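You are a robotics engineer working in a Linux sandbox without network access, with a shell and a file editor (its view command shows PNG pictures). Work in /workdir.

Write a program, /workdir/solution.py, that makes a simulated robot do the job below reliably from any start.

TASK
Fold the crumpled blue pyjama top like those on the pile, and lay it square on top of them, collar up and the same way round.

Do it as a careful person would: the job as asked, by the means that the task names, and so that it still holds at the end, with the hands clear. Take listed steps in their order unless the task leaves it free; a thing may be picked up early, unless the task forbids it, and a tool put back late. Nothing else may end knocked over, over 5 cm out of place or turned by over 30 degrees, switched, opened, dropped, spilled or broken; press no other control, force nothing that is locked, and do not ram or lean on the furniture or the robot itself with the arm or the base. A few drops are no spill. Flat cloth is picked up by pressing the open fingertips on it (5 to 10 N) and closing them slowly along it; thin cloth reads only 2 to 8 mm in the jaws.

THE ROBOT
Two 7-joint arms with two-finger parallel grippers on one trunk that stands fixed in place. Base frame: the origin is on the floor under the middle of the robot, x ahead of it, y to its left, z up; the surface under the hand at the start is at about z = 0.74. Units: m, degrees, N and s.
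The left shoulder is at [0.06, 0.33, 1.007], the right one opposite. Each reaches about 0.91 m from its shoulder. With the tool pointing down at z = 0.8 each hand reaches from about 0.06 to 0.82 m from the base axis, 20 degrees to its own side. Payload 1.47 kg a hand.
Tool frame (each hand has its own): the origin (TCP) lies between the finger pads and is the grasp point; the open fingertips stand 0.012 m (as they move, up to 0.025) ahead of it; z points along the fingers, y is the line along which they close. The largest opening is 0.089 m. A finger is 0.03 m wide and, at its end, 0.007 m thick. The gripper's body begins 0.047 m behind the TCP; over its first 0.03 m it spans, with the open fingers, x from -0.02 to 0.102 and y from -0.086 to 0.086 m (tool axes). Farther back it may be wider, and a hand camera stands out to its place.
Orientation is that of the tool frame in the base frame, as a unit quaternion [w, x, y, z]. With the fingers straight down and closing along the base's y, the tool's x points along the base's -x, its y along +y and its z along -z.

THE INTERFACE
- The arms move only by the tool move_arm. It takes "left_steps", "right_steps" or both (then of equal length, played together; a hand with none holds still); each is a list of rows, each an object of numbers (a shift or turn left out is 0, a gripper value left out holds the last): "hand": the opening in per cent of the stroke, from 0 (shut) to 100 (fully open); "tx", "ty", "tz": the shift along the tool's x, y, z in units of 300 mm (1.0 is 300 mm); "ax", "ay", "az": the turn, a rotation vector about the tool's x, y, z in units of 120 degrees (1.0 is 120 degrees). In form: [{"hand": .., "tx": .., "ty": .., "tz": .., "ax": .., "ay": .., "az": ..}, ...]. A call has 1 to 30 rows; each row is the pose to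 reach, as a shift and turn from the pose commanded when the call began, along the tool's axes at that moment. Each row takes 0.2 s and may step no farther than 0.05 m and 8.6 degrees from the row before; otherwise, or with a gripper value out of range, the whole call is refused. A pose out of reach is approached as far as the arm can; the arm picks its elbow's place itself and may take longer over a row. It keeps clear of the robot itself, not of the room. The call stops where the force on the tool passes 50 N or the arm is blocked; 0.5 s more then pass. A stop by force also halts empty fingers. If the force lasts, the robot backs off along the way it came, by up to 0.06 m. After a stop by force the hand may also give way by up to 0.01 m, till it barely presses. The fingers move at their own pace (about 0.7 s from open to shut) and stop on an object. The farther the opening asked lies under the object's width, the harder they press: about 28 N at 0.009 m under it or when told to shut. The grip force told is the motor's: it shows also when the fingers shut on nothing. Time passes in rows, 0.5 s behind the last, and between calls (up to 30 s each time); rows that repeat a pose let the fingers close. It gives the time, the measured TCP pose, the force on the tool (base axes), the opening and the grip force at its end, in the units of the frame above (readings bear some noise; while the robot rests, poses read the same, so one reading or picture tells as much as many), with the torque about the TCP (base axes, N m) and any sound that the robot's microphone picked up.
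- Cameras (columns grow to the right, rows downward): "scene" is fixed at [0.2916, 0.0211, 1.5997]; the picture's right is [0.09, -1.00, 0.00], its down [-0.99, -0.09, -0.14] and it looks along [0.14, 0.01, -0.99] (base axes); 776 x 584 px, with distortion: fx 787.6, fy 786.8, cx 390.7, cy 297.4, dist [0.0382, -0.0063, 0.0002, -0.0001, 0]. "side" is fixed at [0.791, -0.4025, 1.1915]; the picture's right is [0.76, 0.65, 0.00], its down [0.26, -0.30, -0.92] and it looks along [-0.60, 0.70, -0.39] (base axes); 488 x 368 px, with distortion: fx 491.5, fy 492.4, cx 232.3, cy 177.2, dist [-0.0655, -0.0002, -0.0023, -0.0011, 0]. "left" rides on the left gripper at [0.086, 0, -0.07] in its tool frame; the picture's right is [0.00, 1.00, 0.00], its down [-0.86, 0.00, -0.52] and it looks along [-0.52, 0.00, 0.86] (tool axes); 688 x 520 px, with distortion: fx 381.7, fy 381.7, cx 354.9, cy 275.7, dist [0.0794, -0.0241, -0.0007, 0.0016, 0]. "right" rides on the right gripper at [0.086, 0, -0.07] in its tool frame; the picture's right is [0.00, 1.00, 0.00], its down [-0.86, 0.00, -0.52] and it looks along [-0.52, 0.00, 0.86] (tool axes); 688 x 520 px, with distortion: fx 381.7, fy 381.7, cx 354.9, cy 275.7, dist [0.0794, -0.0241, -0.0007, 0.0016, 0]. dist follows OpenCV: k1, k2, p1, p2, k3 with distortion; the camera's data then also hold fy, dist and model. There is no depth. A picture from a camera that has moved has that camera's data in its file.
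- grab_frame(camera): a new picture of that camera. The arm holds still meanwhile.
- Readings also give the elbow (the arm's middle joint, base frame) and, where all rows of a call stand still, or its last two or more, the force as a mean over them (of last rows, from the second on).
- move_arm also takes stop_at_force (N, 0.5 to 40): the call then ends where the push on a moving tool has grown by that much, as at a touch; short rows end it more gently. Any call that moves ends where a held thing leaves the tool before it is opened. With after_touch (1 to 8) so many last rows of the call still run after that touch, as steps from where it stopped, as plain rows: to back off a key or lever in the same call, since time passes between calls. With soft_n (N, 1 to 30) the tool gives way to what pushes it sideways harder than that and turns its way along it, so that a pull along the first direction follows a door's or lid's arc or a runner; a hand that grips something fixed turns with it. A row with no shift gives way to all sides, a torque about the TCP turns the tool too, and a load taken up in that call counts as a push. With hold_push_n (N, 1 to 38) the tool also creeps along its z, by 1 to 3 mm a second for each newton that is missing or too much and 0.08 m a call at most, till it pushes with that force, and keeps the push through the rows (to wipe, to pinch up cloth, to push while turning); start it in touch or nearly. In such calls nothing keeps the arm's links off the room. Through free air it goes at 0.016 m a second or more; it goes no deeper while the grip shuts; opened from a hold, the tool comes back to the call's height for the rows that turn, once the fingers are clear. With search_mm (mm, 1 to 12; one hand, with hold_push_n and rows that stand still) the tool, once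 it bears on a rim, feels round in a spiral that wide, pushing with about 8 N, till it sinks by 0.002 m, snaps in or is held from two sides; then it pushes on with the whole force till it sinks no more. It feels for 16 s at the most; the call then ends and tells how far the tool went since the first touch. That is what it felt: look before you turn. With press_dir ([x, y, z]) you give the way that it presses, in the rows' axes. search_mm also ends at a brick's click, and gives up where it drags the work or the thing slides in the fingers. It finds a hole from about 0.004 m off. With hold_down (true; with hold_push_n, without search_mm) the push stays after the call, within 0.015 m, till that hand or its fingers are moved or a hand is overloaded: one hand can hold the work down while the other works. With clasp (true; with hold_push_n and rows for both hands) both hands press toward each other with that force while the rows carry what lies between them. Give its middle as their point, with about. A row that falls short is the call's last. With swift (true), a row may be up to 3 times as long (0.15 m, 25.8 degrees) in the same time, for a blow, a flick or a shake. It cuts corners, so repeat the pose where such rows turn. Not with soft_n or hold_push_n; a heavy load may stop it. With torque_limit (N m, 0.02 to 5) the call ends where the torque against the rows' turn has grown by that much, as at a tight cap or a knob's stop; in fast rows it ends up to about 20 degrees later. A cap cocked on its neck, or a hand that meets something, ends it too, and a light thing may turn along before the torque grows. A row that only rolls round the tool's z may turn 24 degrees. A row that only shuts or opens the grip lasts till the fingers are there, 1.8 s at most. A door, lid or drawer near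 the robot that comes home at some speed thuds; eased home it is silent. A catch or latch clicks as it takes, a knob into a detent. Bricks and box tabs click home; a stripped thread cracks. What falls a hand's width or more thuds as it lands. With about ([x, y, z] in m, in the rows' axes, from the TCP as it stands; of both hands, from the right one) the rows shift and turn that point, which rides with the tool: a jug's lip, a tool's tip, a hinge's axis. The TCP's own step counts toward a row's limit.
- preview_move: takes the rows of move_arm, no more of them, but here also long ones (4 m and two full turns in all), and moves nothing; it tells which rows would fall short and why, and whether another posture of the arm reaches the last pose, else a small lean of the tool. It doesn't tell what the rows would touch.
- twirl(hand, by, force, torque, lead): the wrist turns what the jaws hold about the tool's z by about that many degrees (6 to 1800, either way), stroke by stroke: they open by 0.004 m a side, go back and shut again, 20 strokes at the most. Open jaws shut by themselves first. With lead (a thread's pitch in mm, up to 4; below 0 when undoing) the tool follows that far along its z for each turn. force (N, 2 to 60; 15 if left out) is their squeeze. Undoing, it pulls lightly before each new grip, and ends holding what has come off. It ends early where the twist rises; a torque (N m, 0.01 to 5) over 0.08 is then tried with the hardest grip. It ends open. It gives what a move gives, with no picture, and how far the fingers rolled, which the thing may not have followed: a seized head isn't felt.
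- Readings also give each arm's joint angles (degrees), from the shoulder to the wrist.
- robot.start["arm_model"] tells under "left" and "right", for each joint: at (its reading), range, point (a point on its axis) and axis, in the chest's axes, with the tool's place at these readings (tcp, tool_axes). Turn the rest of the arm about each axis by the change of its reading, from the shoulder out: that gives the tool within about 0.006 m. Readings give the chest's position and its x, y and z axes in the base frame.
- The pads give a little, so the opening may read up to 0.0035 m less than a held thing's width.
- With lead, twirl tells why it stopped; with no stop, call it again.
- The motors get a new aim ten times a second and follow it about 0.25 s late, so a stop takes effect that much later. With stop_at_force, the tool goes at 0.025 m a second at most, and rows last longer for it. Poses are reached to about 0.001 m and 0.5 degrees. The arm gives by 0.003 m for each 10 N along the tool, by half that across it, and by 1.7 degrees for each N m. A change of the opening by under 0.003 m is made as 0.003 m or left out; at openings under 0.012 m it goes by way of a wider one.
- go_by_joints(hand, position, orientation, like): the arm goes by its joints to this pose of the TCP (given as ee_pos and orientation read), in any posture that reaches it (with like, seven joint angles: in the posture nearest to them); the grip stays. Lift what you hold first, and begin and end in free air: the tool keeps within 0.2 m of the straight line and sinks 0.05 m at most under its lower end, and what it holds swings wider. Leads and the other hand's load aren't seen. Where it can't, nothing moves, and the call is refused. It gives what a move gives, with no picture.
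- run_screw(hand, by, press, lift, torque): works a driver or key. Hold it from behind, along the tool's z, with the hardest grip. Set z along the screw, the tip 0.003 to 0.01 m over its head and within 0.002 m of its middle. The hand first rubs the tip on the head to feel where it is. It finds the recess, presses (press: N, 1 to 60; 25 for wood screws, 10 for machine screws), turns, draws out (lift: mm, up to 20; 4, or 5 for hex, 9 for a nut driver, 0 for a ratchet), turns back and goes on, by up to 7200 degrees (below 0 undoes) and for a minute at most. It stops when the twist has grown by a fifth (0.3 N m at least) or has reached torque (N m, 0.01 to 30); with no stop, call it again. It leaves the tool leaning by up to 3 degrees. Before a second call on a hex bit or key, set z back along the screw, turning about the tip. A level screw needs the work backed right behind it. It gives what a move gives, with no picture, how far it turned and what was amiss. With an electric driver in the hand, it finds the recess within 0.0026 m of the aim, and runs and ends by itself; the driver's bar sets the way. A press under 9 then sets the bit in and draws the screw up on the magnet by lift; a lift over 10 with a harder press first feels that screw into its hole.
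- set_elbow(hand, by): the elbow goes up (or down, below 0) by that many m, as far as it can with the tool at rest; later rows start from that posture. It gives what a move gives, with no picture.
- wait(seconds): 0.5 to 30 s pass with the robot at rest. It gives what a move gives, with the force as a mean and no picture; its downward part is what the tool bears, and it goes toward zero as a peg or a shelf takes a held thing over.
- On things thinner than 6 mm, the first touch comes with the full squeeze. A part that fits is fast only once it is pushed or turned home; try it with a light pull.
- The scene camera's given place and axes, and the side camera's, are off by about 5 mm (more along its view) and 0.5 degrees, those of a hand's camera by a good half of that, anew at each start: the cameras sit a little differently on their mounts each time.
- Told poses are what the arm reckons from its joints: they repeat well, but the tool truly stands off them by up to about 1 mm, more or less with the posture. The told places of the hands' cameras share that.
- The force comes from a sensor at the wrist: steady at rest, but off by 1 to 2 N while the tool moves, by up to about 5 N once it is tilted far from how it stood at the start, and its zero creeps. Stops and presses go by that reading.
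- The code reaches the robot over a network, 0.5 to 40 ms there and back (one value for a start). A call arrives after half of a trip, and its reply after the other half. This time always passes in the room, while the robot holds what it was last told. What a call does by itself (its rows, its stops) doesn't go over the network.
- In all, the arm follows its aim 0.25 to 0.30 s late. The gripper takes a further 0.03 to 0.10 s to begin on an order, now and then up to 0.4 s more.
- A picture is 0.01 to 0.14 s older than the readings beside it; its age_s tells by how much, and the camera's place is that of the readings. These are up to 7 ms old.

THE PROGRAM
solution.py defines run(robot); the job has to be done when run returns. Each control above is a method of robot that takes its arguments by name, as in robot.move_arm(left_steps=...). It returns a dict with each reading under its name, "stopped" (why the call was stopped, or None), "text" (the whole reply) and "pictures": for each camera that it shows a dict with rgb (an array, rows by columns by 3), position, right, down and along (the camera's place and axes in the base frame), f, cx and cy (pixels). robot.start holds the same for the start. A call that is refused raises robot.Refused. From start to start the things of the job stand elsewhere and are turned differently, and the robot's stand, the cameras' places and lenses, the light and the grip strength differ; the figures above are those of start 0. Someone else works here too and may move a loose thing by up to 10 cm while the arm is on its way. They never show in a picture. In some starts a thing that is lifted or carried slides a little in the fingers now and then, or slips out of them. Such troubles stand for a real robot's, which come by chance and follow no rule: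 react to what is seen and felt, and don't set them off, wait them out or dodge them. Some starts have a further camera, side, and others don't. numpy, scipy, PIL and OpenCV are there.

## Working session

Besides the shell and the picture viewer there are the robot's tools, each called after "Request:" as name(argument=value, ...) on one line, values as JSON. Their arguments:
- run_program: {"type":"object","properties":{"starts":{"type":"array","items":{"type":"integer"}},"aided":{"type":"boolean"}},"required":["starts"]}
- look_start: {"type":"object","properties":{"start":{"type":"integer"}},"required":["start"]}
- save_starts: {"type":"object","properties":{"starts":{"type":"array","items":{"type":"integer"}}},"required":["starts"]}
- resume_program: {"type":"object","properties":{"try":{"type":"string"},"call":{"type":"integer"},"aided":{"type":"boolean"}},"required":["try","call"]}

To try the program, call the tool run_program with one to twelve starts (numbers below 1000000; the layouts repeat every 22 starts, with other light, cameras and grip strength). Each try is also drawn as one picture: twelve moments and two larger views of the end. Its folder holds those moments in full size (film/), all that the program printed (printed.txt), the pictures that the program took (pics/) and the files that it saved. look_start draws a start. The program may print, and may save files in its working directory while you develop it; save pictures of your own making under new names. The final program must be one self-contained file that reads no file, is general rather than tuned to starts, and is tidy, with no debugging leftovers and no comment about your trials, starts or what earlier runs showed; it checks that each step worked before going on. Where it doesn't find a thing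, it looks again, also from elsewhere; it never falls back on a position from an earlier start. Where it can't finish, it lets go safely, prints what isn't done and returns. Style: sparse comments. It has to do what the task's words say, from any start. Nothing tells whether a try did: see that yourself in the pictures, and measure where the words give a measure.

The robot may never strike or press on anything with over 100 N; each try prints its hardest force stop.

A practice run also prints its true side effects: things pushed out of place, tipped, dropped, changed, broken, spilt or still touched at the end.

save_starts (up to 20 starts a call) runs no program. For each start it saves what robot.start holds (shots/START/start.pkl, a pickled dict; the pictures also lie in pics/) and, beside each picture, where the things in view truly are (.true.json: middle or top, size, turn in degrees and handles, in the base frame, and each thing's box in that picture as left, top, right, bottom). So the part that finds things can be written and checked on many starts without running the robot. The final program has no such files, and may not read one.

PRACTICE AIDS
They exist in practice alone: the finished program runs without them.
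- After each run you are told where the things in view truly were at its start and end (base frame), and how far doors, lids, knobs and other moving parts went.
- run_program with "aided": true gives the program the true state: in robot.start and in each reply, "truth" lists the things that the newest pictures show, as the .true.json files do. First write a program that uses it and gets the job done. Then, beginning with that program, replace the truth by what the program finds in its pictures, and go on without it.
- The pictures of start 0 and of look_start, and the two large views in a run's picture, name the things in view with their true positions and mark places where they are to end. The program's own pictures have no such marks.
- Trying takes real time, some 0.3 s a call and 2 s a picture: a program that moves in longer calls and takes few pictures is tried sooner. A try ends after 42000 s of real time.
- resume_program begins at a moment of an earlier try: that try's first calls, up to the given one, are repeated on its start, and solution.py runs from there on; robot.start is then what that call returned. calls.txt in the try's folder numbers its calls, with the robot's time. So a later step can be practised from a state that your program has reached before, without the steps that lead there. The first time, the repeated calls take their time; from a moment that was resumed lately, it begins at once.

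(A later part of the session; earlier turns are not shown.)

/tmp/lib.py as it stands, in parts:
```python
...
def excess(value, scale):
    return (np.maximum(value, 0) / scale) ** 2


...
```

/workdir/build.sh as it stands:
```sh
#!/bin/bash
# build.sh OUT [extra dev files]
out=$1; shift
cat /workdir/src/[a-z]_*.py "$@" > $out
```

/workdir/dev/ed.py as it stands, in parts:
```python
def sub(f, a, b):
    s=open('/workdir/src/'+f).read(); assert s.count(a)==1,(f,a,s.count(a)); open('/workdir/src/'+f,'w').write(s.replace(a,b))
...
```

```bash
cd /workdir; cat src/i_stack.py src/j_job.py; cat dev/debug.py dev/ids0.py dev/x3.py dev/lg.sh
```

```text
# ---------------------------------------------------------------- stacking

CREASE_GRIP, CORNER_INSET = 0.017, 0.022
UNROLLING = 0.012
LANDING_RUNS = (0.06, 0.03)
FINGER_HALF_WIDTH = 0.018


class Stacker:
    """Carries the folded top by both ends of its crease and lays it on the pile, front up.

    A pile that only one arm reaches is slid nearer for this, and back afterwards.
    """

    def __init__(self, arms, bench, hands):
        self.arms, self.bench, self.hands = arms, bench, hands
        self.aim, self.home = np.zeros(3), None

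    def on_pile(self, point):
        return self.bench.floor(point, 0.03) > self.bench.height

    def crease_spots(self, bundle):
        """Spots at the ends of the crease, the one to the left of the axis first."""
        inset, roll = (0.012, 0) if self.on_pile(bundle.centre) else (0.006, 24)
        return [Spot(bundle.place(inset - bundle.length / 2, side * (bundle.width / 2 - CORNER_INSET)), bundle.axis,
                     bundle.axis, care=2, thickness=0.012, opening=0.05, roll=roll) for side in (1, -1)]

    def destination(self, size, aim, run):
        """The top's middle, the places of both hands, the way they draw, and their poses where the top hangs."""
        pile = self.bench.pile
        centre, axis = pile.place(*aim[:2]), turned(pile.axis, aim[2])
        crease = centre + (CREASE_GRIP - (size[0] + UNROLLING) / 2) * axis
        places = {h: crease + SIDE[h] * (size[1] / 2 - CORNER_INSET) * across(axis) for h in HANDS}
        tops = {h: self.hands.top_pose(h, np.r_[place, 0, heading(axis) + 90 * SIDE[h], 0, 0], -axis,
                                       size[0] - 0.03, self.bench.pile_height, run) for h, place in places.items()}
        return centre, places, -axis, tops

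    def needed_shift(self):
        """How far the pile has to go to its left for both hands to reach over it."""
        bench = self.bench

        def reached(shift, run):
            tops = self.destination(bench.fold_size() - [UNROLLING, 0], [0, shift, 0], run)[3]
            return all(self.arms.reaches(h, top)[0] for h, top in tops.items())

        if reached(0, min(LANDING_RUNS)):
            return 0.0
        step = 0.02 * np.sign(bench.pile.own(bench.workplace)[1])
        for shift in step * np.arange(1, 25):
            if reached(shift, max(LANDING_RUNS)):
                return shift + step
        raise GiveUp('the pile is out of reach')

    def slide(self, centre, shift, lean):
        """Push the pile to its left with both open fingertips, low at its side."""
        arms, bench, hand = self.arms, self.bench, self.bench.nearest_hand(self.home.centre)
        onward = np.sign(shift) * across(self.home.axis)

        def at(distance, height=0.0):
            point = centre + (distance - bench.fold_size()[1] / 2 - FINGER_HALF_WIDTH) * onward
            pose = arms.leaned(hand, np.r_[point, bench.height + 0.005 + height, heading(-onward), lean * onward])[0]
            return shifted(pose, z=overhang(pose, STROKE))

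        bench.alone(hand)
        arms.travel({hand: [at(-0.04, 0.16)]}, STROKE)
        arms.straighten(hand)
        arms.move({hand: [at(-0.04, 0.03), at(-0.035)]})
        arms.move({hand: [at(0), at(abs(shift))]}, step=0.014)
        arms.move({hand: [at(abs(shift) - 0.035), at(abs(shift) - 0.045, 0.16)]})

    def fetch_pile(self):
        bench = self.bench
        for _ in range(3):
            self.home = self.home or bench.pile
            self.slide(bench.pile.centre, bench.pile_shift, 0)
            bench.measure_pile(bench.pile.place(0, bench.pile_shift))
            bench.pile_shift = self.needed_shift()
            if not bench.pile_shift:
                return
        raise GiveUp('the pile does not slide')

    def return_pile(self):
        """Slide a fetched pile back to where it stood, with what lies on it."""
        if self.home is None:
            return
        centre = self.bench.pile.centre
        for _ in range(3):
            self.slide(centre, -self.home.own(centre)[1], 15)
            centre = self.bench.stack_middle(self.home.centre)
            if abs(self.home.own(centre)[1]) < 0.02:
                return
        raise GiveUp('it does not slide')

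    def plan_carry(self, bundle, face):
        """The step that lays the top down the pile's way; `face` is 1 if its front is up now, else -1."""
        spots = dict(zip(HANDS[::face], self.crease_spots(bundle)))
        for run in LANDING_RUNS:
            centre, places, drag, tops = self.destination((bundle.length, bundle.width),
                                                          self.aim + [0, self.bench.pile_shift, 0], run)
            turn = wrap(heading(places['left'] - places['right']) - heading(spots['left'].point - spots['right'].point))
            for hand, top in tops.items():
                spots[hand].lean = turned(0.7 * (top[4:] @ across(drag)) * across(drag), -turn)
            plan = self.hands.plan_move(spots, places, turn, drag, dict.fromkeys(HANDS, bundle.length - 0.03),
                                        self.bench.pile_height, run)
            if plan:
                return plan._replace(centre=centre)
        return None

    def plan_turn(self, bundle, face):
        """A step that lays the top on the free table so that it can be carried from there."""
        bench, half = self.bench, np.array([bundle.length, bundle.width]) / 2
        held = np.array([[CREASE_GRIP - half[0], side * (half[1] - CORNER_INSET)] for side in (1, -1)])
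        hang = Hang(held, half * [[1, 1], [1, -1], [-1, -1], [-1, 1]], way(180))
        place, found = Placements(bench), []
        for new_face in (1, -1):
            laid = hang if new_face == face else hang.flipped()
            corners = place(laid.shape)
            later = (carrying(self.arms, bench, *place(laid.held)[::face]) + bench.crease_strain(corners[2:])
                     + bench.lane_strain(corners) + (new_face < 0))
            for plan in itertools.islice(self.hands.lay_plans(self.crease_spots(bundle), place, [(laid, later)]), 6):
                onward = self.plan_carry(bundle.moved(plan.centre, -plan.onward), new_face)
                found.append(plan._replace(cost=plan.cost + (onward.cost if onward else 100) + TURNING_COST))
                if onward:
                    break
        return min(found, key=lambda plan: plan.cost, default=None)

    def next_step(self, bundle):
        face = 1 if bundle.blob.motif is not None else -1
        plans = [None if self.bench.pile_shift else self.plan_carry(bundle, face)]
        if not plans[0] or plans[0].cost > 2 * TURNING_COST:
            plans.append(self.plan_turn(bundle, face))
        if not any(plans):
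            raise Trouble('the folded top is out of reach')
        return min(filter(None, plans), key=lambda plan: plan.cost)

    def shape_fault(self, bundle):
        """How far the bundle is from a neat one of the pile's size; the limit is 1."""
        return max(abs([bundle.length, bundle.width] - self.bench.fold_size()).max() / 0.021,
                   bundle.spill / 0.012, (1 - bundle.fill) / 0.13)

    def place_fault(self, top):
        """How far the top is from lying square on the pile, front up and collar to collar; the limit is 1."""
        if top.blob.motif is None:
            return np.inf
        pile, half = self.bench.pile, self.bench.fold_size() / 2
        motif = top.own(top.blob.motif) - [top.length / 2 - COLLAR_LINE + MOTIF[1], 0]
        return max((abs(pile.own(top.blob.outline)) - half).max() / 0.012,
                   (half - abs(pile.own(top.corners()))).max() / 0.018,
                   abs(wrap(heading(top.axis) - heading(pile.axis))) / 6, abs(motif).max() / 0.028)

    def stack(self, bundle):
        bench, hands, self.aim = self.bench, self.hands, np.zeros(3)
        bench.measure_pile(bench.pile.centre)
        bench.pile_shift = self.needed_shift()
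        for tries in range(7):
            if self.shape_fault(bundle) > 1.8 and hands.can_start_anew():
                break
            if bench.pile_shift and bench.lane_strain(bundle.corners()) < 3:
                self.fetch_pile()
            plan = self.next_step(bundle)
            laid = hands.attempt(hands.carry, plan)
            bundle = bench.look_closely(-plan.onward if laid else bundle.axis)
            if laid and length(plan.centre - bench.pile.centre) < 0.03:
                if max(self.shape_fault(bundle), self.place_fault(bundle)) < max(hands.leeway(), 1 + 0.05 * tries):
                    return
                off = np.r_[bench.pile.own(bundle.centre), wrap(heading(bundle.axis) - heading(bench.pile.axis))]
                self.aim -= 0.5 * np.clip(off, [-0.02, -0.015, -6], [0.02, 0.015, 6])
        raise Trouble('the top does not lie neatly on the pile')


# ---------------------------------------------------------------- the job

class Job:
    def __init__(self, robot):
        self.arms = Arms(robot)
        self.bench = Bench(robot, self.arms)
        self.hands = Hands(self.arms, self.bench)
        self.spreader = Spreader(self.arms, self.bench, self.hands)
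        self.folder = Folder(self.bench, self.hands)
        self.stacker = Stacker(self.arms, self.bench, self.hands)

    def fold_and_stack(self):
        for _ in range(8):
            try:
                if self.bench.pile_shift is None:
                    self.bench.survey()
                    self.bench.pile_shift = self.stacker.needed_shift()
                flat = self.spreader.spread(self.folder.foldable)
                return self.stacker.stack(self.folder.fold_in_half(self.folder.fold_sides(flat)))
            except Trouble as trouble:
                reason = trouble
                self.hands.set_down()
            if not self.hands.can_start_anew():
                break
        raise GiveUp(reason)


def run(robot):
    job = Job(robot)
    for part, undone in ((job.fold_and_stack, 'The top is not folded and stacked:'),
                         (job.stacker.return_pile, 'The pile is not back in its place:')):
        try:
            part()
        except (GiveUp, Trouble, robot.Refused) as reason:
            job.hands.set_down()
            print(undone, reason)


# ================================================================ development only
import time as _time
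import traceback as _traceback
_T0 = _time.time()
_LAST = {'n': 0, 'truth': {}, 'dir': '.'}


def note(*a):
    with open(_LAST['dir'] + '/log.txt', 'a') as f:
        print(*a, file=f)


def r3(v, n=3):
    return np.round(np.asarray(v, float), n).tolist()


class Spy:
    def __init__(self, robot):
        self.r, self.start, self.Refused, self.calls, self.t = robot, robot.start, robot.Refused, 0, 0
        self.keep(robot.start)

    def keep(self, s):
        for t in s.get('truth') or []:
            _LAST['truth'][t['name']] = t

    def __getattr__(self, name):
        def call(**kw):
            try:
                s = getattr(self.r, name)(**kw)
            except self.Refused as e:
                note('   REFUSED', name, e)
                raise
            self.calls += 1
            self.keep(s)
            self.t = s.get('time_s', self.t)
            if name != 'grab_frame':
                hs = [h for h in HANDS if h + '_steps' in kw or kw.get('hand') == h]
                n = len(kw.get(hs[0] + '_steps', []))
                note(f"   #{self.calls} {self.t:.1f}s r{_time.time() - _T0:.0f} {name[:4]}{n}", *(
                    f"{h[0].upper()} {r3(s[h + '_ee_pos'])} F{r3(s[h + '_ft_force'], 1)} g{s[h + '_finger_gap'] * 1000:.1f} q{[int(v) for v in s[h + '_joint angles']]}" for h in hs),
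                    'STOP ' + s['stopped'] if s['stopped'] else '')
                extra = [l[:160] for l in s['text'].split('\n') if l and not l.startswith(('left_', 'right_', 'chest', 'time_s', 'left joints', 'right joints', 'truth', 'stopped', 'stops so far'))]
                if extra:
                    note('      ', extra)
            return s
        return call


def truth_blue():
    return _LAST['truth'].get('blue pyjama top')


def colour(view):
    return np.dstack([view.layer(lambda c: c[..., k].astype(np.float32)) for k in (2, 1, 0)]).astype(np.uint8)


def save_map(im, tag, centre=None):
    _LAST['n'] += 1
    if centre is not None:
        c = int(np.clip(to_cells(centre)[0], 230, im.shape[1] - 230))
        im = im[10:450, c - 230:c + 230]
    cv2.imwrite(f"{_LAST['dir']}/m{_LAST['n']:02d}_{tag}.png", im[::-1, ::-1])


def spy_on(cls, name, after=None, before=None):
    inner = getattr(cls, name)

    def outer(self, *a, **kw):
        if before:
            before(self, *a, **kw)
        out = inner(self, *a, **kw)
        if after:
            after(self, out, *a, **kw)
        return out
    setattr(cls, name, outer)


def _found(self, out, pictures, measure, z, name):
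    view, blob = out
    _LAST['view'], _LAST['blob'] = view, blob
    t = truth_blue()
    note(f'FOUND {name} pics {len(view.pictures)} z {z:.3f} area {blob.area:.4f} centre', r3(blob.centre), 'long', r3(length(np.diff(blob.ends(), axis=0))))
    im = colour(view)
    _LAST['im'] = im.copy()
    if t and name != 'pile':
        note('   truth', {k: v for k, v in t.items() if k not in ('name', 'box')})
    save_map(im, name[:4], blob.centre)
    np.savez_compressed(f"{_LAST['dir']}/m{_LAST['n']:02d}.npz", mask=blob.mask)


def _fitted(self, out, blob, guess, errors):
    note(f'FIT n{len(errors)} motif {blob.motif is not None} err {self.error:.2f} worst {self.worst:.3f} centre', r3(self.centre), f'turn {self.turn:.1f} crease {heading(self.normal):.0f} offset {self.offset:.3f}')
    _LAST['fit'] = self


def _boxed(self, out, blob, axis):
    note(f'BOX centre {r3(self.centre)} axis {heading(self.axis):.1f} w {self.width:.3f} l {self.length:.3f} fill {self.fill:.2f} spill {self.spill:.3f}')


def short(poses):
    return ' '.join(f"{h[0].upper()}({p[0]:.3f},{p[1]:.3f} {p[3]:.0f} {p[4]:.0f},{p[5]:.0f})" for h, p in sorted(poses.items()))


def _planned(self, plan, *a, **kw):
    note('ACT cost', round(float(plan.cost), 1), _LAST.pop('kind', ''), short(plan.poses), '->', short(plan.ends or {h: k[-1] for h, k in plan.keys.items()}), 'top ' + short({h: k[-1] for h, k in plan.keys.items()}) + f' wrench {wrench(plan):.0f}' if plan.ends and len(plan.ends) == 2 and len(plan.keys['left']) == 5 else '', f'on {heading(plan.onward):.0f} keys {len(next(iter(plan.keys.values())))} r{_time.time() - _T0:.0f}')
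    im = _LAST['im'].copy()
    fit = _LAST.pop('fit', None)
    if fit:
        cv2.polylines(im, [np.int32(to_cells(fit.place(resample(PATTERN, 0.004))))], True, (0, 255, 255), 1)
    for h, p in plan.poses.items():
        col = (0, 0, 255) if h == 'left' else (0, 255, 0)
        for s in (1, -1):
            f = p[:2] + s * across(way(p[3])) * plan.spots[h].opening / 2
            cv2.polylines(im, [np.int32(to_cells([f - 0.015 * way(p[3]), f + 0.015 * way(p[3])]))], False, col, 2)
        path = [p] + list(plan.keys[h]) + ([plan.ends[h]] if plan.ends else [])
        cv2.polylines(im, [np.int32(to_cells(np.array(path)[:, :2]))], False, col, 1)
    save_map(im, 'act', _LAST['blob'].centre)


def _surveyed(self, out):
    note('SURVEY edge', r3(self.edge), 'height', r3(self.height, 4), 'pile', r3(self.pile_height, 4), _LAST['truth'].get('folded green pyjama top'))
    save_map(np.uint8(self.clear < 0) * 200, 'clear')


spy_on(Bench, 'find', _found)
spy_on(Bench, 'survey', _surveyed)
spy_on(Fit, '__init__', _fitted)
spy_on(Box, '__init__', _boxed)
spy_on(Hands, 'carry', before=_planned)
spy_on(Hands, 'fold', before=_planned)
spy_on(Spreader, 'untangle', lambda self, out, o, blob: _LAST.pop('fit', None))
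spy_on(Spreader, 'next_move', lambda self, out, *a: _LAST.update(kind=out[0] if isinstance(out[0], str) else '+'.join(k + str(s) for k, s in out[0])))
spy_on(Spreader, 'plan_hold', lambda self, out, o, fit, names: note('   hold', names, 'front', round(float(fit.front_chance()), 2), out and round(float(out.cost), 1), 'flaws', [_LAST.get('flaws', {}).get(n) for n in names]))
spy_on(Folder, 'foldable', lambda self, out, fit: note('READY foldable', out, 'rough', r3(roughness(fit), 1), 'corners', r3(fit.missing([c for c, _ in CORNERS.values()])), 'neck', r3(fit.missing(NECK_RIM).max()), 'hem', r3(fit.missing(HEM_RIM).max())))
spy_on(Hands, 'set_down', before=lambda self: note('SET DOWN', _traceback.format_exc().strip().split('\n')[-1]))
spy_on(Stacker, 'shape_fault', lambda self, out, b: note('   shape fault', r3(out, 2)))
spy_on(Stacker, 'place_fault', lambda self, out, t: note('   place fault', r3(out, 2), 'off', r3(self.bench.pile.own(t.centre)), r3(wrap(heading(t.axis) - heading(self.bench.pile.axis)), 1),
       'out', r3((abs(self.bench.pile.own(t.blob.outline)) - self.bench.fold_size() / 2).max(0)), 'in', r3((self.bench.fold_size() / 2 - abs(self.bench.pile.own(t.corners()))).max(0)),
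       'motif', t.blob.motif is not None and r3(t.own(t.blob.motif) - [t.length / 2 - COLLAR_LINE + MOTIF[1], 0])))
spy_on(Spreader, 'corner_spot', lambda self, out, fit, name, up: _LAST.setdefault('flaws', {}).update({name: round(float(out[2]), 1)}))
spy_on(Stacker, 'slide', lambda self, out, c, s, lean: note('SLID', r3(c), r3(s)))
spy_on(Stacker, 'needed_shift', lambda self, out: note('SHIFT', r3(out)))
spy_on(Stacker, 'return_pile', lambda self, out: note('RETURNED', _LAST['truth'].get('folded green pyjama top'), _LAST['truth'].get('folded yellow pyjama top')))
_run = run


def run(robot):
    spy = Spy(robot)
    try:
        (experiment if 'experiment' in globals() else _run)(spy)
    except Exception:
        note(_traceback.format_exc())
        print('crash', _traceback.format_exc().strip().split('\n')[-1])
    note('END', spy.t, truth_blue())
IDS = {0: [0.4225, 0.1883, 1.0206, 0.4502, -0.109, 1.0499], 1: [0.3961, 0.504, 1.0573, 0.4598, 0.0497, 1.0126], 2: [0.4297, 0.1716, 1.0031, 0.4346, -0.1586, 1.0547], 3: [0.3535, 0.1693, 1.0951, 0.417, -0.2003, 1.0191], 4: [0.4016, 0.2297, 1.0579, 0.4288, -0.1746, 1.0075], 5: [0.4942, 0.3484, 1.0389, 0.5076, -0.0801, 1.0699], 6: [0.4297, 0.1718, 1.0664, 0.437, -0.1528, 1.0504], 7: [0.4995, 0.3356, 1.038, 0.3798, -0.0951, 1.0774], 8: [0.3621, 0.149, 1.1041, 0.3706, -0.1266, 1.0788], 9: [0.4625, 0.0142, 1.03, 0.4624, -0.4758, 1.0638], 10: [0.438, 0.1501, 1.0392, 0.3685, -0.1324, 1.094], 11: [0.4429, 0.4631, 1.021, 0.4627, -0.0112, 1.0071], 12: [0.4277, 0.3156, 1.0277, 0.4626, -0.0128, 0.9974], 13: [0.3691, 0.131, 1.103, 0.427, -0.1787, 1.0052], 14: [0.3783, 0.389, 1.103, 0.4602, -0.0511, 1.0142], 15: [0.4508, 0.1059, 1.0497, 0.4154, -0.2039, 1.0259], 16: [0.4418, 0.1381, 0.9988, 0.4192, -0.1964, 1.0529], 17: [0.4517, 0.2055, 1.0487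, 0.4349, -0.1598, 1.0611], 18: [0.4552, 0.2459, 1.0891, 0.4293, -0.1734, 1.0213], 19: [0.4985, 0.3385, 1.0231, 0.3862, -0.0641, 1.0611], 20: [0.4627, -0.0057, 1.0746, 0.4799, -0.4234, 1.0826], 21: [0.5158, -0.0253, 0.9968, 0.3598, -0.4128, 1.0915]}


def start_id(s):
    v = np.array(list(s['left_ee_pos']) + list(s['right_ee_pos']))
    return min(IDS, key=lambda i: np.linalg.norm(v - IDS[i]))


def extra_pictures(robot, tag=''):
    for cam in ('scene', 'side'):
        if cam in robot.start['pictures'] and type(robot.r).__name__ != 'Mock':
            robot.grab_frame(camera=cam)
    note('PICS', tag, robot.calls)


CAP = 7500


def _timed(self, *a, **kw):
    if _time.time() - _T0 > CAP:
        raise GiveUp('time')


spy_on(Hands, 'pinch', before=_timed)
spy_on(Hands, 'release', before=lambda self, *a: extra_pictures(self.arms.robot, 'before release'))
spy_on(Hands, 'stretch', after=lambda self, out, ends: extra_pictures(self.arms.robot, 'hang'))
spy_on(Folder, 'fold_sides', before=lambda self, fit: (note('FLAT at call', self.bench.robot.calls), extra_pictures(self.bench.robot, 'flat')))
spy_on(Folder, 'fold_in_half', before=lambda self, strip: (note('STRIP at call', self.bench.robot.calls), extra_pictures(self.bench.robot, 'strip')))
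spy_on(Stacker, 'stack', before=lambda self, b: (note('BUNDLE at call', self.bench.robot.calls), extra_pictures(self.bench.robot, 'bundle')),
       after=lambda self, out, b: note('DONE'))
spy_on(Bench, 'look_closely', after=lambda self, out, a: extra_pictures(self.robot, 'placed'))


def _hung(self):
    if len(self.holding) and self.arms.gap(next(iter(self.holding))) > 0.004 and self.arms.pose(next(iter(self.holding)))[2] > 0.81 and _LAST.get('stacking'):
        extra_pictures(self.arms.robot, 'held')


spy_on(Hands, 'check_hold', after=lambda self, out: _hung(self))
spy_on(Stacker, 'stack', before=lambda self, b: _LAST.update(stacking=True))
spy_on(Spreader, 'spread', before=lambda self, f: _LAST.update(stacking=False))
#!/bin/bash
grep -v '^   #\|PICS\|FOUND\|truth\|^FIT\|   hold\|out of reach: row\|SURVEY' /workdir/runs/$1/log.txt | cut -c1-${2:-230}
```

```bash
cd /workdir; diff src_015/g_spread.py src/g_spread.py; cat dev/plansim.py; cat dev/runmock.py | head -40
```

```text
120c120,121
<                        + np.minimum(carrying(self.arms, self.bench, *pair(0.068, -pull)),
---
>                        + np.minimum(carrying(self.arms, self.bench, *pair(0.068, -pull))
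>                                     + self.bench.lane_strain(np.vstack([pair(0.09, -pull), pair(0.09, 0.21 - pull)])),
127c128,135
<         return cost + excess(self.bench.edge + 0.02 - pair(0.14, 0.175)[..., 0], 0.01).max(0)
---
>         collar_end = np.vstack([pair(0.16, 0.175), pair(0.05, COLLAR_LINE)])
>         return cost + excess(self.bench.edge + 0.005 - collar_end[..., 0].min(0), 0.007)
> 
> 
> def hem_doubled(fit):
>     """Whether the whole hem is turned up; it opens only when it hangs free."""
>     hem = np.array([[x, HEM_LINE] for x in (-0.13, 0, 0.13)])
>     return fit.missing(hem).min() > 0.035 or all(fit.crease_distance(p) > 0.02 and fit.doubled(p) for p in hem)
171c179
<         if any(fit.doubled(p) and abs(fit.crease_distance(p)) > 0.04 for p in inside):
---
>         if any(fit.doubled(p) and abs(fit.crease_distance(p)) > 0.04 for p in inside) or (names != CUFFS and hem_doubled(fit)):
"""Planner-only run: ideal outcomes of each hold, exact plans for every step."""
import sys,pickle,time,json,os
os.environ['OMP_NUM_THREADS']='1';os.environ['OPENBLAS_NUM_THREADS']='1'
sys.path.insert(0,'/tmp')
from lib import *
cv2.setNumThreads(1)
PILES=[(.45,-.315),(.55,-.065),(.5,-.365),(.4,-.365),(.55,-.315),(.55,-.265),(.5,-.365),(.6,-.215),(.5,-.365),(.6,-.665),(.4,-.365),(.6,-.065),(.7,-.115),(.4,-.365),(.6,-.115),(.55,-.415),(.6,-.365),(.55,-.315),(.55,-.315),(.5,-.265),(.45,-.515),(.55,-.615)]
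X,Y=np.meshgrid(MAP_X,MAP_Y,indexing='ij'); P=np.stack([X,Y],-1)
class R:
    start=pickle.load(open('/workdir/shots/0/start.pkl','rb'))
def poly(p):
    m=np.zeros(X.shape,np.uint8); cv2.fillPoly(m,[np.int32(np.round(to_cells(p)*16))],1,shift=4); return m>0
def make(k):
    job=Job(R); b=job.bench; px,py=PILES[k]
    b.edge=px-0.197; b.pile_height=0.781; b.sides=(py-0.275,min(py+1.025,0.8))
    b.surface=(X<b.edge+0.7)&(Y>b.sides[0])&(Y<b.sides[1])&~((X>b.edge+0.5)&(Y>py+0.68))|(X<b.edge+0.02)
    b.roomy=signed_distance(b.surface)
    for h,s in zip(HANDS,b.sides[::-1]): job.arms.elbow_room[h]=max(ELBOW_ROOM,SIDE[h]*(s-job.arms.shoulder[h][1]))
    m=(abs(X-px)<0.106)&(abs(Y-py)<0.087); b.note_pile(m); b.pile=Box(Blob(m,b.edge),way(0)); b.pile_shift=job.stacker.needed_shift()
    return job
def blob_of(job,c,t,front,kind,tuck=0.045):
    own=turned(P-c,-t); d=pattern_distance(own)<0
    if kind=='C': d=(d|(pattern_distance(mirrored(own,way(90),0.1))<0))&(own[...,1]<0.1)
    if kind=='H': d&=abs(own[...,0])+0.15*(own[...,1]-0.113)<0.241-tuck
    b=Blob(d&(X>job.bench.edge),job.bench.edge)
    if front and kind!='C': b.motif=c+turned(MOTIF,t)
    return b
def pose_after(job,plan,hang,c0):
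    t=[heading(plan.onward)-heading(h.upward) for h in (hang,hang.flipped())]
    return t
def r(v): return np.round(v,2).tolist()
def folds(job,c,t,say):
    b=blob_of(job,c,t,False,'S'); fit=Fit.flat(b); hw=(job.bench.fold_size()[1]+TAPER)/2; out=[]
    for side in (1,-1):
        origin,upper=fit.place(np.c_[side*hw,[HEM_LINE,COLLAR_LINE]]); normal=-side*across(unit(upper-origin))
        spots=job.folder.flap_spots(fit,origin,normal,0.02); p=job.hands.plan_fold(spots,origin+SIDE_BULGE*normal,normal,0.015)
        out.append(f'side {p.cost:.1f}' if p and p.cost<10 else 'side ONE '+str([q and round(q.cost,1) for q in (job.hands.plan_fold([s],origin,normal,0.015) for s in spots)]))
    ax=way(fit.turn+90); crease=fit.place([0,-0.002]); p=job.folder.plan_half(fit.place([0,HEM_LINE]),ax,0.161,crease)
    if not p: return out+['NO HALF']
    k=p.keys['left']; pull=(k[0][:2]-k[1][:2])@ax if len(k)==7 else 0
    out.append(f'half {p.cost:.1f} pull {pull:.2f}')
    m=crease-pull*ax; bl=Blob(poly([m+a*ax+s*across(ax) for a,s in ((-0.007,0.09),(0.217,0.09),(0.217,-0.09),(-0.007,-0.09))]),job.bench.edge)
    bx=Box(bl,ax); B=job.bench
    if B.pile_shift and B.lane_strain(bx.corners())<3:
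        out.append(f'fetch {B.pile_shift:.2f}'); B.note_pile(np.roll(B.pile_mask,round(B.pile_shift/CELL),1)); B.pile=Box(Blob(B.pile_mask,B.edge),way(0)); B.pile_shift=job.stacker.needed_shift()
    try: q=job.stacker.next_step(bx); out.append(f'carry {r(q.centre)} {q.cost:.1f}')
    except Trouble: out.append('NO CARRY')
    return out
def run(k,front,noise=0.0,seed=0,say=print):
    rng=np.random.default_rng(seed); job=make(k); sp=job.spreader; b=job.bench; o=Outlook(job.arms,b,job.hands)
    c=b.workplace; strip=Blob(poly(c+turned(STRIP,60)),b.edge); p=sp.plan_pair(o,strip,strip.ends())
    t=heading(p.onward)-90; c=np.mean([e[:2] for e in p.ends.values()],0)-0.1*p.onward; kind='C'; txt=[f'L{k} f{front} C{r(c)}@{t+90:.0f}']
    job.hands.released=[e[:2] for e in p.ends.values()]
    for n in range(8):
        c=c+rng.normal(0,0.012*noise,2); t+=rng.normal(0,3*noise)
        names,p=sp.next_move(blob_of(job,c,t,front,kind),job.folder.foldable); sp.moves.append(names)
        if names=='fold': say(' '.join(txt),'|',*folds(job,c,t,say),flush=True); return
        if names not in HOLDS: txt.append('UNTANGLE'); break
        own={h:turned(s.point-c,-t) for h,s in p.spots.items()}; e={h:v[:2] for h,v in p.ends.items()}
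        up=HOLDS[names].upward; flip=np.sign(across(up)@(own['left']-own['right']))!=np.sign(across(p.onward)@(e['left']-e['right']))
        m=np.array([-1 if flip else 1,1]); t=heading(p.onward)-heading(up*m); c=(e['left']+e['right'])/2-turned(held_points(names).mean(0)*m,t)
        front^=int(flip); kind='H' if names==HEM else 'C' if names==CUFFS else 'S'; job.hands.released=list(e.values())
        txt.append(f"-{p.cost:.0f}-> {kind}{'fu' if front else 'dn'}{r(c)}@{wrap(t+90):.0f}")
    say(' '.join(txt),'| FAILED',flush=True)
WHY=collections.Counter()
def explain():
    inner=Hands.plan_move; feas=Hands.feasible
    def fe(self,poses,keys):
        ok=feas(self,poses,keys)
        if not ok:
            over={h:shifted(p,z=0.11) for h,p in poses.items()}; rows=self.arms.trace({h:[p,*keys[h]] for h,p in poses.items()},over); n=len(next(iter(rows.values())))
            for h,p in rows.items():
                sp,mg,_=self.arms.extension(h,p); yaw=abs(p[:,3]-self.arms.bearing(h,p))
                for name,bad in (('span',sp>=0.638),('cramp',mg<=0),('yaw',yaw>=YAW_RANGE)):
                    if bad.any(): WHY[f'{h[0]} {name} z{p[bad][0,2]:.1f}']+=1
                if not self.over_pile(p): WHY[h[0]+' pile']+=1
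            idle={h:self.arms.parked(h) for h in HANDS if h not in poses}
            if self.arms.clearance({**idle,**rows})<=0.012:
                i=int(np.argmin([self.arms.clearance({**idle,**{h:p[i:i+1] for h,p in rows.items()}}) for i in range(n)])); WHY[f'clash {i/n:.1f}']+=1
        return ok
    def pm(self,spots,places,turn,drag,depths,*a):
        WHY.clear(); p=inner(self,spots,places,turn,drag,depths,*a)
        if WHY or p: print('     try',{h[0]:(r(s.point),r(places[h])) for h,s in spots.items()},f'turn {turn:.0f} drag {heading(drag):.0f}',p and round(float(p.cost),1),dict(WHY))
        return p
    Hands.plan_move=pm; Hands.feasible=fe
    ph=Spreader.plan_hold
    def hold(self,o,fit,names):
        p=ph(self,o,fit,names); print('  hold',names,p and round(float(p.cost),1)); return p
    Spreader.plan_hold=hold
if __name__=='__main__':
    if os.environ.get('WHY'): explain()
    for k in map(int,sys.argv[1].split(',')):
        for front in (0,1): run(k,front,float(sys.argv[2]) if len(sys.argv)>2 else 0,int(sys.argv[3]) if len(sys.argv)>3 else 0)
import sys,os,shutil,time,glob
sys.path.insert(0,'/workdir/dev')
os.environ['OMP_NUM_THREADS']='1';os.environ['OPENBLAS_NUM_THREADS']='1'
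from mock import *
from sheet import sheet
cv2.setNumThreads(1)
src=open(sys.argv[1]).read()
for k in map(int,sys.argv[2].split(',')):
    d=f'/workdir/mock/{k}'; shutil.rmtree(d,ignore_errors=True); os.makedirs(d)
    g={}; exec(compile(src,sys.argv[1],'exec'),g); g['_LAST']['dir']=d
    m=Mock(k,int(sys.argv[3]) if len(sys.argv)>3 else 0); t=time.time(); g['run'](m)
    log=open(d+'/log.txt').read()
    print(k,f'real {time.time()-t:.0f} sim {m.t:.0f} awake {m.awake:.0f} acts',log.count('ACT'),'downs',log.count('SET DOWN'),'ikwarn',len(m.warn),m.warn[:1],flush=True)
    fs=sorted(glob.glob(d+'/m*act.png'))+sorted(glob.glob(d+'/m*blue.png'))[-1:]
    if fs: sheet([cv2.imread(f) for f in fs],6,320,d+'/sheet.png',[os.path.basename(f) for f in fs])
```

```bash
cd /workdir; ./build.sh /tmp/t.py dev/debug.py dev/ids0.py dev/x3.py; (FLAT=1 timeout 200 python dev/runmock.py /tmp/t.py 4 > /tmp/m4.txt 2>&1 &  FLAT=-1 timeout 200 python dev/runmock.py /tmp/t.py 21 > /tmp/m21.txt 2>&1; wait); tail -3 /tmp/m4.txt /tmp/m21.txt; grep -c Traceback mock/4/log.txt mock/21/log.txt; grep -v '^   #\|PICS\|FOUND\|truth\|^FIT\|   hold\|out of reach: row\|SURVEY' mock/21/log.txt | cut -c1-200 | head -50
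```

```text
mock/4/log.txt:0
mock/21/log.txt:0
BOX centre [0.551, -0.615] axis 0.0 w 0.191 l 0.231 fill 0.98 spill 0.000
SHIFT 0.28
READY foldable True rough 0.0 corners [0.002, -0.001, 0.003, 0.001] neck -0.0 hem 0.001
FLAT at call 27
ACT cost 0.3 fold L(0.423,-0.139 -1 0,0) R(0.716,-0.219 -1 0,0) -> L(0.425,-0.042 -1 -4,-27) R(0.721,0.002 -1 7,3)  on 89 keys 6 r8
ACT cost 0.3  L(0.715,0.218 2 0,0) R(0.424,0.140 2 0,0) -> L(0.721,0.008 2 8,1) R(0.427,0.043 2 -5,31)  on -88 keys 6 r9
BOX centre [0.613, -0.0] axis -0.4 w 0.166 l 0.422 fill 0.99 spill 0.006
STRIP at call 48
SET DOWN Trouble: the sides are not folded to the width of the pile
ACT cost 24.7 ends L(0.421,0.050 46 0,0) R(0.803,-0.047 49 16,19) -> L(0.679,0.186 -20 -15,-3) R(0.759,-0.267 -17 1,-12)  on 10 keys 4 r14
ACT cost 35.0 hem1+cuff1 L(0.469,0.015 -65 0,0) R(0.563,-0.285 -34 0,0) -> L(0.770,0.098 -78 9,-3) R(0.794,-0.205 -48 8,3)  on -3 keys 4 r19
ACT cost 39.9 hem1+cuff1 L(0.512,0.144 -107 0,-0) R(0.403,-0.149 73 0,0) -> L(0.679,0.081 -67 -10,-3) R(0.782,-0.203 114 6,1)  on 17 keys 4 r24
READY foldable True rough 2.5 corners [0.003, 0.0, 0.033, 0.003] neck 0.003 hem 0.003
FLAT at call 92
ACT cost 0.7 fold L(0.415,0.083 -93 0,-0) R(0.373,-0.227 87 0,0) -> L(0.512,0.078 -93 -40,2) R(0.501,-0.235 87 -40,2)  on -3 keys 6 r32
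ACT cost 1.0  L(0.690,0.038 -91 -0,0) R(0.762,-0.221 -76 0,-0) -> L(0.593,0.040 -91 24,0) R(0.555,-0.222 -76 16,-1)  on 179 keys 6 r33
BOX centre [0.555, -0.11] axis -96.8 w 0.186 l 0.421 fill 0.97 spill 0.006
STRIP at call 113
ACT cost 6.1  L(0.643,0.079 -7 -10,1) R(0.502,0.095 8 25,4) -> L(0.626,-0.068 -7 -7,-8) R(0.490,-0.045 8 29,-10)  on -97 keys 7 r35
BOX centre [0.553, -0.043] axis -91.6 w 0.270 l 0.226 fill 0.94 spill 0.016
BUNDLE at call 126
BOX centre [0.551, -0.615] axis 0.0 w 0.191 l 0.231 fill 0.98 spill -0.000
SHIFT 0.28
   shape fault 3.37
SET DOWN Trouble: the top does not lie neatly on the pile
ACT cost 0.0 strip R(0.675,-0.115 60 0,0) -> R(0.472,0.216 60 8,-11)  on 110 keys 4 r39
ACT cost 22.2 ends L(0.487,0.181 19 0,0) R(0.550,-0.177 8 0,0) -> L(0.679,0.186 19 -15,-3) R(0.759,-0.267 9 -0,-0)  on 10 keys 4 r42
READY foldable True rough 2813.7 corners [0.001, 0.007, 0.0, 0.01] neck 0.087 hem 0.0
ACT cost 34.7 hem-1+cuff-1 L(0.662,0.163 -13 0,-0) R(0.373,0.035 18 0,0) -> L(0.377,0.168 56 12,3) R(0.393,-0.138 87 12,-2)  on 177 keys 4 r50
READY foldable True rough 0.1 corners [0.001, 0.001, 0.003, 0.029] neck 0.0 hem 0.0
FLAT at call 178
ACT cost 1.0 fold L(0.377,0.116 -70 2,-5) R(0.377,-0.129 80 1,5) -> L(0.525,0.099 -70 -40,2) R(0.472,-0.146 80 -39,12)  on -10 keys 6 r56
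ACT cost 1.5  L(0.428,0.085 65 -6,-14) R(0.421,-0.076 65 2,5) -> L(0.522,0.064 65 -42,-11) R(0.515,-0.097 65 -39,14)  on -10 keys 6 r57
ACT cost 0.1  R(0.432,0.080 80 0,0) -> R(0.527,0.063 80 -28,6)  on -10 keys 6 r57
ACT cost 0.1  R(0.452,0.141 81 0,0) -> R(0.548,0.125 81 -15,7)  on -9 keys 6 r58
ACT cost 1.6  L(0.784,0.088 -72 6,-19) R(0.654,-0.186 78 0,0) -> L(0.605,0.117 -72 13,-20) R(0.559,-0.166 78 18,-5)  on 168 keys 6 r59
BOX centre [0.562, 0.03] axis 75.2 w 0.179 l 0.419 fill 0.93 spill 0.019
STRIP at call 233
ACT cost 1.8  L(0.463,-0.147 -15 19,-5) R(0.575,-0.177 -15 -24,6) -> L(0.546,0.165 -15 8,-43) R(0.657,0.135 -15 -6,32)  on 75 keys 6 r60
BOX centre [0.609, 0.117] axis 66.9 w 0.220 l 0.221 fill 0.92 spill 0.025
BUNDLE at call 244
BOX centre [0.551, -0.615] axis 0.0 w 0.191 l 0.231 fill 0.98 spill -0.000
SHIFT 0.28
   shape fault 2.1
SET DOWN Trouble: the top does not lie neatly on the pile
ACT cost 0.2 strip R(0.493,0.042 109 0,0) -> R(0.472,0.216 109 8,-11)  on 110 keys 4 r64
ACT cost 22.2 ends L(0.452,0.193 29 0,0) R(0.605,-0.109 23 0,0) -> L(0.679,0.186 12 -15,-3) R(0.759,-0.267 6 -0,-0)  on 10 keys 4 r68
ACT cost 83.7 hem-1+cuff-1 L(0.449,-0.159 -32 0,0) R(0.732,-0.282 22 0,0) -> L(0.779,0.145 -103 9,-2) R(0.752,-0.155 -50 2,2)  on 3 keys 4 r72
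READY foldable True rough 9.3 corners [0.043, 0.001, 0.027, 0.006] neck 0.002 hem 0.004
FLAT at call 300tail: option used in invalid context -- 3
```

```bash
cd /workdir; python - <<'E'
import sys; sys.path.insert(0,'dev')
from ed import *
sub('g_spread.py',"excess(self.bench.edge + 0.005 - collar_end[..., 0].min(0), 0.007)","excess(self.bench.edge - 0.005 - collar_end[..., 0].min(0), 0.007)")
E
./build.sh /tmp/lib.py; (timeout 280 python dev/plansim.py 4,2,3,12,7 > /tmp/p1.txt 2>&1 & timeout 280 python dev/plansim.py 21,9,20,16,15 > /tmp/p2.txt 2>&1; wait); cut -c1-260 /tmp/p1.txt /tmp/p2.txt
```

```text
L4 f0 C[0.62, 0.04]@-0 -46-> Hdn[0.6, 0.12]@-10 | side 0.7 side ONE [np.float64(0.0), np.float64(0.0)] half 2.5 pull 0.00 carry [0.49, 0.04] 12.2
L4 f1 C[0.62, 0.04]@-0 -46-> Hfu[0.6, 0.12]@-10 -56-> Sdn[0.56, 0.01]@-90 | side 0.7 side 1.3 half 5.7 pull 0.00 carry [0.55, -0.32] 4.4
L2 f0 C[0.59, 0.04]@-10 -37-> Hdn[0.56, 0.12]@-20 | side 0.4 side ONE [np.float64(0.0), np.float64(0.0)] half 1.8 pull 0.00 carry [0.44, 0.04] 11.2
L2 f1 C[0.59, 0.04]@-10 -37-> Hfu[0.56, 0.12]@-20 -43-> Sdn[0.55, -0.02]@-110 | side 0.6 side 1.0 half 10.6 pull 0.00 carry [0.5, -0.37] 4.0
L3 f0 C[0.58, 0.02]@-20 -32-> Hdn[0.48, 0.02]@30 | side 0.8 side 0.2 half 2.5 pull 0.00 carry [0.34, -0.04] 12.1
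L3 f1 C[0.58, 0.02]@-20 -32-> Hfu[0.48, 0.02]@30 -40-> Sdn[0.54, 0.04]@120 | side 1.5 side 0.5 half 7.6 pull 0.00 carry [0.4, -0.37] 3.7
L12 f0 C[0.73, 0.28]@-0 -118-> Hfu[0.69, 0.24]@150 -103-> Sdn[0.63, 0.19]@90 | side 4.7 side 0.8 half 9.2 pull 0.06 carry [0.7, -0.12] 3.9
L12 f1 C[0.73, 0.28]@-0 -118-> Hdn[0.69, 0.24]@150 -107-> Sfu[0.66, 0.23]@80 -106-> Sdn[0.61, 0.22]@90 -86-> Sdn[0.66, 0.2]@90 | side 7.5 side 0.8 half 9.7 pull 0.06 carry [0.7, -0.12] 5.8
L7 f0 C[0.64, 0.14]@-0 -57-> Hfu[0.63, 0.18]@150 -59-> Sdn[0.58, 0.17]@80 | side 1.8 side 0.6 half 3.5 pull 0.00 carry [0.6, -0.22] 5.0
L7 f1 C[0.64, 0.14]@-0 -57-> Hdn[0.63, 0.18]@150 | side ONE [np.float64(0.1), np.float64(1.2)] side 1.0 half 7.6 pull 0.00 carry [0.6, -0.22] 2.6
L21 f0 C[0.62, -0.04]@10 -45-> Hdn[0.6, -0.14]@10 | side ONE [np.float64(0.0), np.float64(0.0)] side 0.8 half 7.6 pull 0.00 carry [0.49, -0.04] 13.1
L21 f1 C[0.62, -0.04]@10 -45-> Hfu[0.6, -0.14]@10 -53-> Sdn[0.57, 0.03]@100 | side 1.0 side 0.8 half 7.4 pull 0.00 fetch 0.28 carry [0.55, -0.34] 5.8
L9 f0 C[0.66, -0.08]@10 -57-> Hfu[0.63, -0.18]@-150 -58-> Sdn[0.58, -0.11]@-80 | side 0.7 side 2.2 half 7.2 pull 0.18 carry [0.57, -0.02] 14.9
L9 f1 C[0.66, -0.08]@10 -57-> Hdn[0.63, -0.18]@-150 | side 1.0 side ONE [np.float64(0.1), np.float64(1.2)] half 13.8 pull 0.00 carry [0.56, -0.02] 10.3
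L20 f0 C[0.6, -0.02]@20 -34-> Hdn[0.51, -0.0]@-30 | side 0.2 side 2.2 half 1.9 pull 0.00 fetch 0.10 carry [0.39, 0.02] 10.8
L20 f1 C[0.6, -0.02]@20 -34-> Hfu[0.51, -0.0]@-30 -42-> Sdn[0.56, -0.06]@-110 | side 0.7 side 1.4 half 11.1 pull 0.06 fetch 0.10 carry [0.45, -0.42] 4.6
L16 f0 C[0.64, 0.0]@-0 -56-> Hfu[0.62, 0.16]@160 -60-> Sdn[0.58, 0.11]@80 | side 2.2 side 0.7 half 3.9 pull 0.06 fetch 0.08 carry [0.6, -0.29] 5.0
L16 f1 C[0.64, 0.0]@-0 -56-> Hdn[0.62, 0.16]@160 | side ONE [np.float64(0.0), np.float64(0.8)] side 1.1 half 10.5 pull 0.00 fetch 0.08 carry [0.6, -0.29] 3.4
L15 f0 C[0.62, 0.0]@-0 -45-> Hdn[0.6, -0.12]@10 | side ONE [np.float64(0.0), np.float64(0.0)] side 0.7 half 6.0 pull 0.00 carry [0.48, -0.04] 13.0
L15 f1 C[0.62, 0.0]@-0 -45-> Hfu[0.6, -0.12]@10 -53-> Sdn[0.57, 0.05]@100 | side 0.9 side 0.8 half 8.4 pull 0.00 fetch 0.08 carry [0.55, -0.34] 4.2
```

```bash
cd /workdir; grep -n "collar_end\[" src/g_spread.py; ./build.sh /tmp/t.py dev/debug.py dev/ids0.py dev/x3.py; python -c "compile(open('/tmp/t.py').read(),'t','exec')" && cp /tmp/t.py solution.py; rm -rf src_016; cp -r src src_016; pgrep -af python | head
```

```text
129:        return cost + excess(self.bench.edge - 0.005 - collar_end[..., 0].min(0), 0.007)
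```

Request:
run_program(starts=[21,20,16,4,12,3], aided=true)

```text
start 21: the program ran to its end; ended at 462 s after 270 calls; force stops 0; side effects: none; picture: runs/016_start21/film.png
truly, at the start (base frame, m): blue pyjama top middle [0.579, -0.225, 0.766], its own corners (two of the hem, then the upper outer ends) [[0.595, -0.235, 0.741], [0.574, -0.172, 0.741], [0.56, -0.132, 0.745], [0.628, -0.311, 0.741]], the middle of its top edge [0.602, -0.113, 0.741], 24% lying open; folded green pyjama top middle [0.551, -0.615, 0.771], turned -89.0 degrees; folded yellow pyjama top middle [0.55, -0.623, 0.75], turned -91.0 degrees
truly, at the end (base frame, m): blue pyjama top middle [0.515, -0.607, 0.797], its own corners (two of the hem, then the upper outer ends) [[0.592, -0.561, 0.798], [0.637, -0.671, 0.791], [0.541, -0.594, 0.797], [0.53, -0.554, 0.793]], the middle of its top edge [0.622, -0.62, 0.785], 27% lying open; folded green pyjama top middle [0.535, -0.606, 0.771], turned -89.0 degrees; folded yellow pyjama top middle [0.536, -0.609, 0.75], turned -91.0 degrees

start 20: the program ran to its end; ended at 393 s after 234 calls; force stops 0; side effects: none; picture: runs/016_start20/film.png
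truly, at the start (base frame, m): blue pyjama top middle [0.449, -0.112, 0.766], its own corners (two of the hem, then the upper outer ends) [[0.466, -0.12, 0.741], [0.434, -0.061, 0.741], [0.414, -0.024, 0.745], [0.512, -0.189, 0.741]], the middle of its top edge [0.453, 0.002, 0.741], 24% lying open; folded green pyjama top middle [0.451, -0.515, 0.771], turned -89.0 degrees; folded yellow pyjama top middle [0.45, -0.523, 0.75], turned -91.0 degrees
truly, at the end (base frame, m): blue pyjama top middle [0.428, -0.508, 0.796], its own corners (two of the hem, then the upper outer ends) [[0.511, -0.457, 0.79], [0.503, -0.559, 0.787], [0.448, -0.486, 0.789], [0.496, -0.508, 0.796]], the middle of its top edge [0.548, -0.496, 0.783], 29% lying open; folded green pyjama top middle [0.44, -0.507, 0.771], turned -89.0 degrees; folded yellow pyjama top middle [0.44, -0.511, 0.75], turned -91.0 degrees

start 16: the program ran to its end; ended at 635 s after 382 calls; force stops 0; side effects: none; picture: runs/016_start16/film.png
truly, at the start (base frame, m): blue pyjama top middle [0.576, 0.02, 0.766], its own corners (two of the hem, then the upper outer ends) [[0.594, 0.015, 0.741], [0.555, 0.069, 0.741], [0.529, 0.102, 0.745], [0.649, -0.047, 0.741]], the middle of its top edge [0.563, 0.134, 0.741], 24% lying open; folded green pyjama top middle [0.601, -0.365, 0.771], turned -89.0 degrees; folded yellow pyjama top middle [0.6, -0.374, 0.75], turned -91.0 degrees
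truly, at the end (base frame, m): blue pyjama top middle [0.677, -0.246, 0.756], its own corners (two of the hem, then the upper outer ends) [[0.486, -0.192, 0.741], [0.647, -0.306, 0.768], [0.899, -0.166, 0.746], [0.535, -0.285, 0.754]], the middle of its top edge [0.769, -0.317, 0.744], 34% lying open
The top is not folded and stacked: time
The pile is not back in its place: it does not slide

start 4: the program ran to its end; ended at 542 s after 332 calls; force stops 0; side effects: none; picture: runs/016_start4/film.png
truly, at the start (base frame, m): blue pyjama top middle [0.522, 0.078, 0.766], its own corners (two of the hem, then the upper outer ends) [[0.539, 0.07, 0.741], [0.51, 0.13, 0.741], [0.492, 0.168, 0.745], [0.581, -0.001, 0.741]], the middle of its top edge [0.532, 0.193, 0.741], 24% lying open; folded green pyjama top middle [0.551, -0.315, 0.771], turned -89.0 degrees; folded yellow pyjama top middle [0.55, -0.323, 0.75], turned -91.0 degrees
truly, at the end (base frame, m): blue pyjama top middle [0.625, 0.077, 0.747], its own corners (two of the hem, then the upper outer ends) [[0.765, -0.101, 0.747], [0.615, -0.137, 0.758], [0.591, 0.162, 0.78], [0.805, 0.203, 0.746]], the middle of its top edge [0.556, 0.261, 0.742], 70% lying open
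The top is not folded and stacked: time

start 12: the program ran to its end; ended at 483 s after 284 calls; force stops 0; side effects: none; picture: runs/016_start12/film.png
truly, at the start (base frame, m): blue pyjama top middle [0.685, 0.281, 0.766], its own corners (two of the hem, then the upper outer ends) [[0.701, 0.271, 0.741], [0.682, 0.335, 0.741], [0.669, 0.375, 0.745], [0.731, 0.194, 0.741]], the middle of its top edge [0.713, 0.393, 0.741], 24% lying open; folded green pyjama top middle [0.701, -0.115, 0.771], turned -89.0 degrees; folded yellow pyjama top middle [0.7, -0.124, 0.75], turned -91.0 degrees
truly, at the end (base frame, m): blue pyjama top middle [0.646, 0.163, 0.739], its own corners (two of the hem, then the upper outer ends) [[0.8, -0.04, 0.742], [0.488, -0.057, 0.734], [0.469, 0.259, 0.653], [0.85, 0.286, 0.759]], the middle of its top edge [0.648, 0.356, 0.742], 89% lying open
The top is not folded and stacked: time

start 3: the program ran to its end; ended at 580 s after 363 calls; force stops 0; side effects: none; picture: runs/016_start3/film.png
truly, at the start (base frame, m): blue pyjama top middle [0.409, 0.034, 0.766], its own corners (two of the hem, then the upper outer ends) [[0.425, 0.024, 0.741], [0.403, 0.087, 0.741], [0.388, 0.126, 0.745], [0.46, -0.051, 0.741]], the middle of its top edge [0.43, 0.147, 0.741], 24% lying open; folded green pyjama top middle [0.401, -0.365, 0.771], turned -89.0 degrees; folded yellow pyjama top middle [0.4, -0.373, 0.75], turned -91.0 degrees
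truly, at the end (base frame, m): blue pyjama top middle [0.608, 0.037, 0.746], its own corners (two of the hem, then the upper outer ends) [[0.391, -0.022, 0.742], [0.591, -0.239, 0.749], [0.516, 0.05, 0.749], [0.582, 0.263, 0.743]], the middle of its top edge [0.732, 0.176, 0.742], 63% lying open
The top is not folded and stacked: time
```

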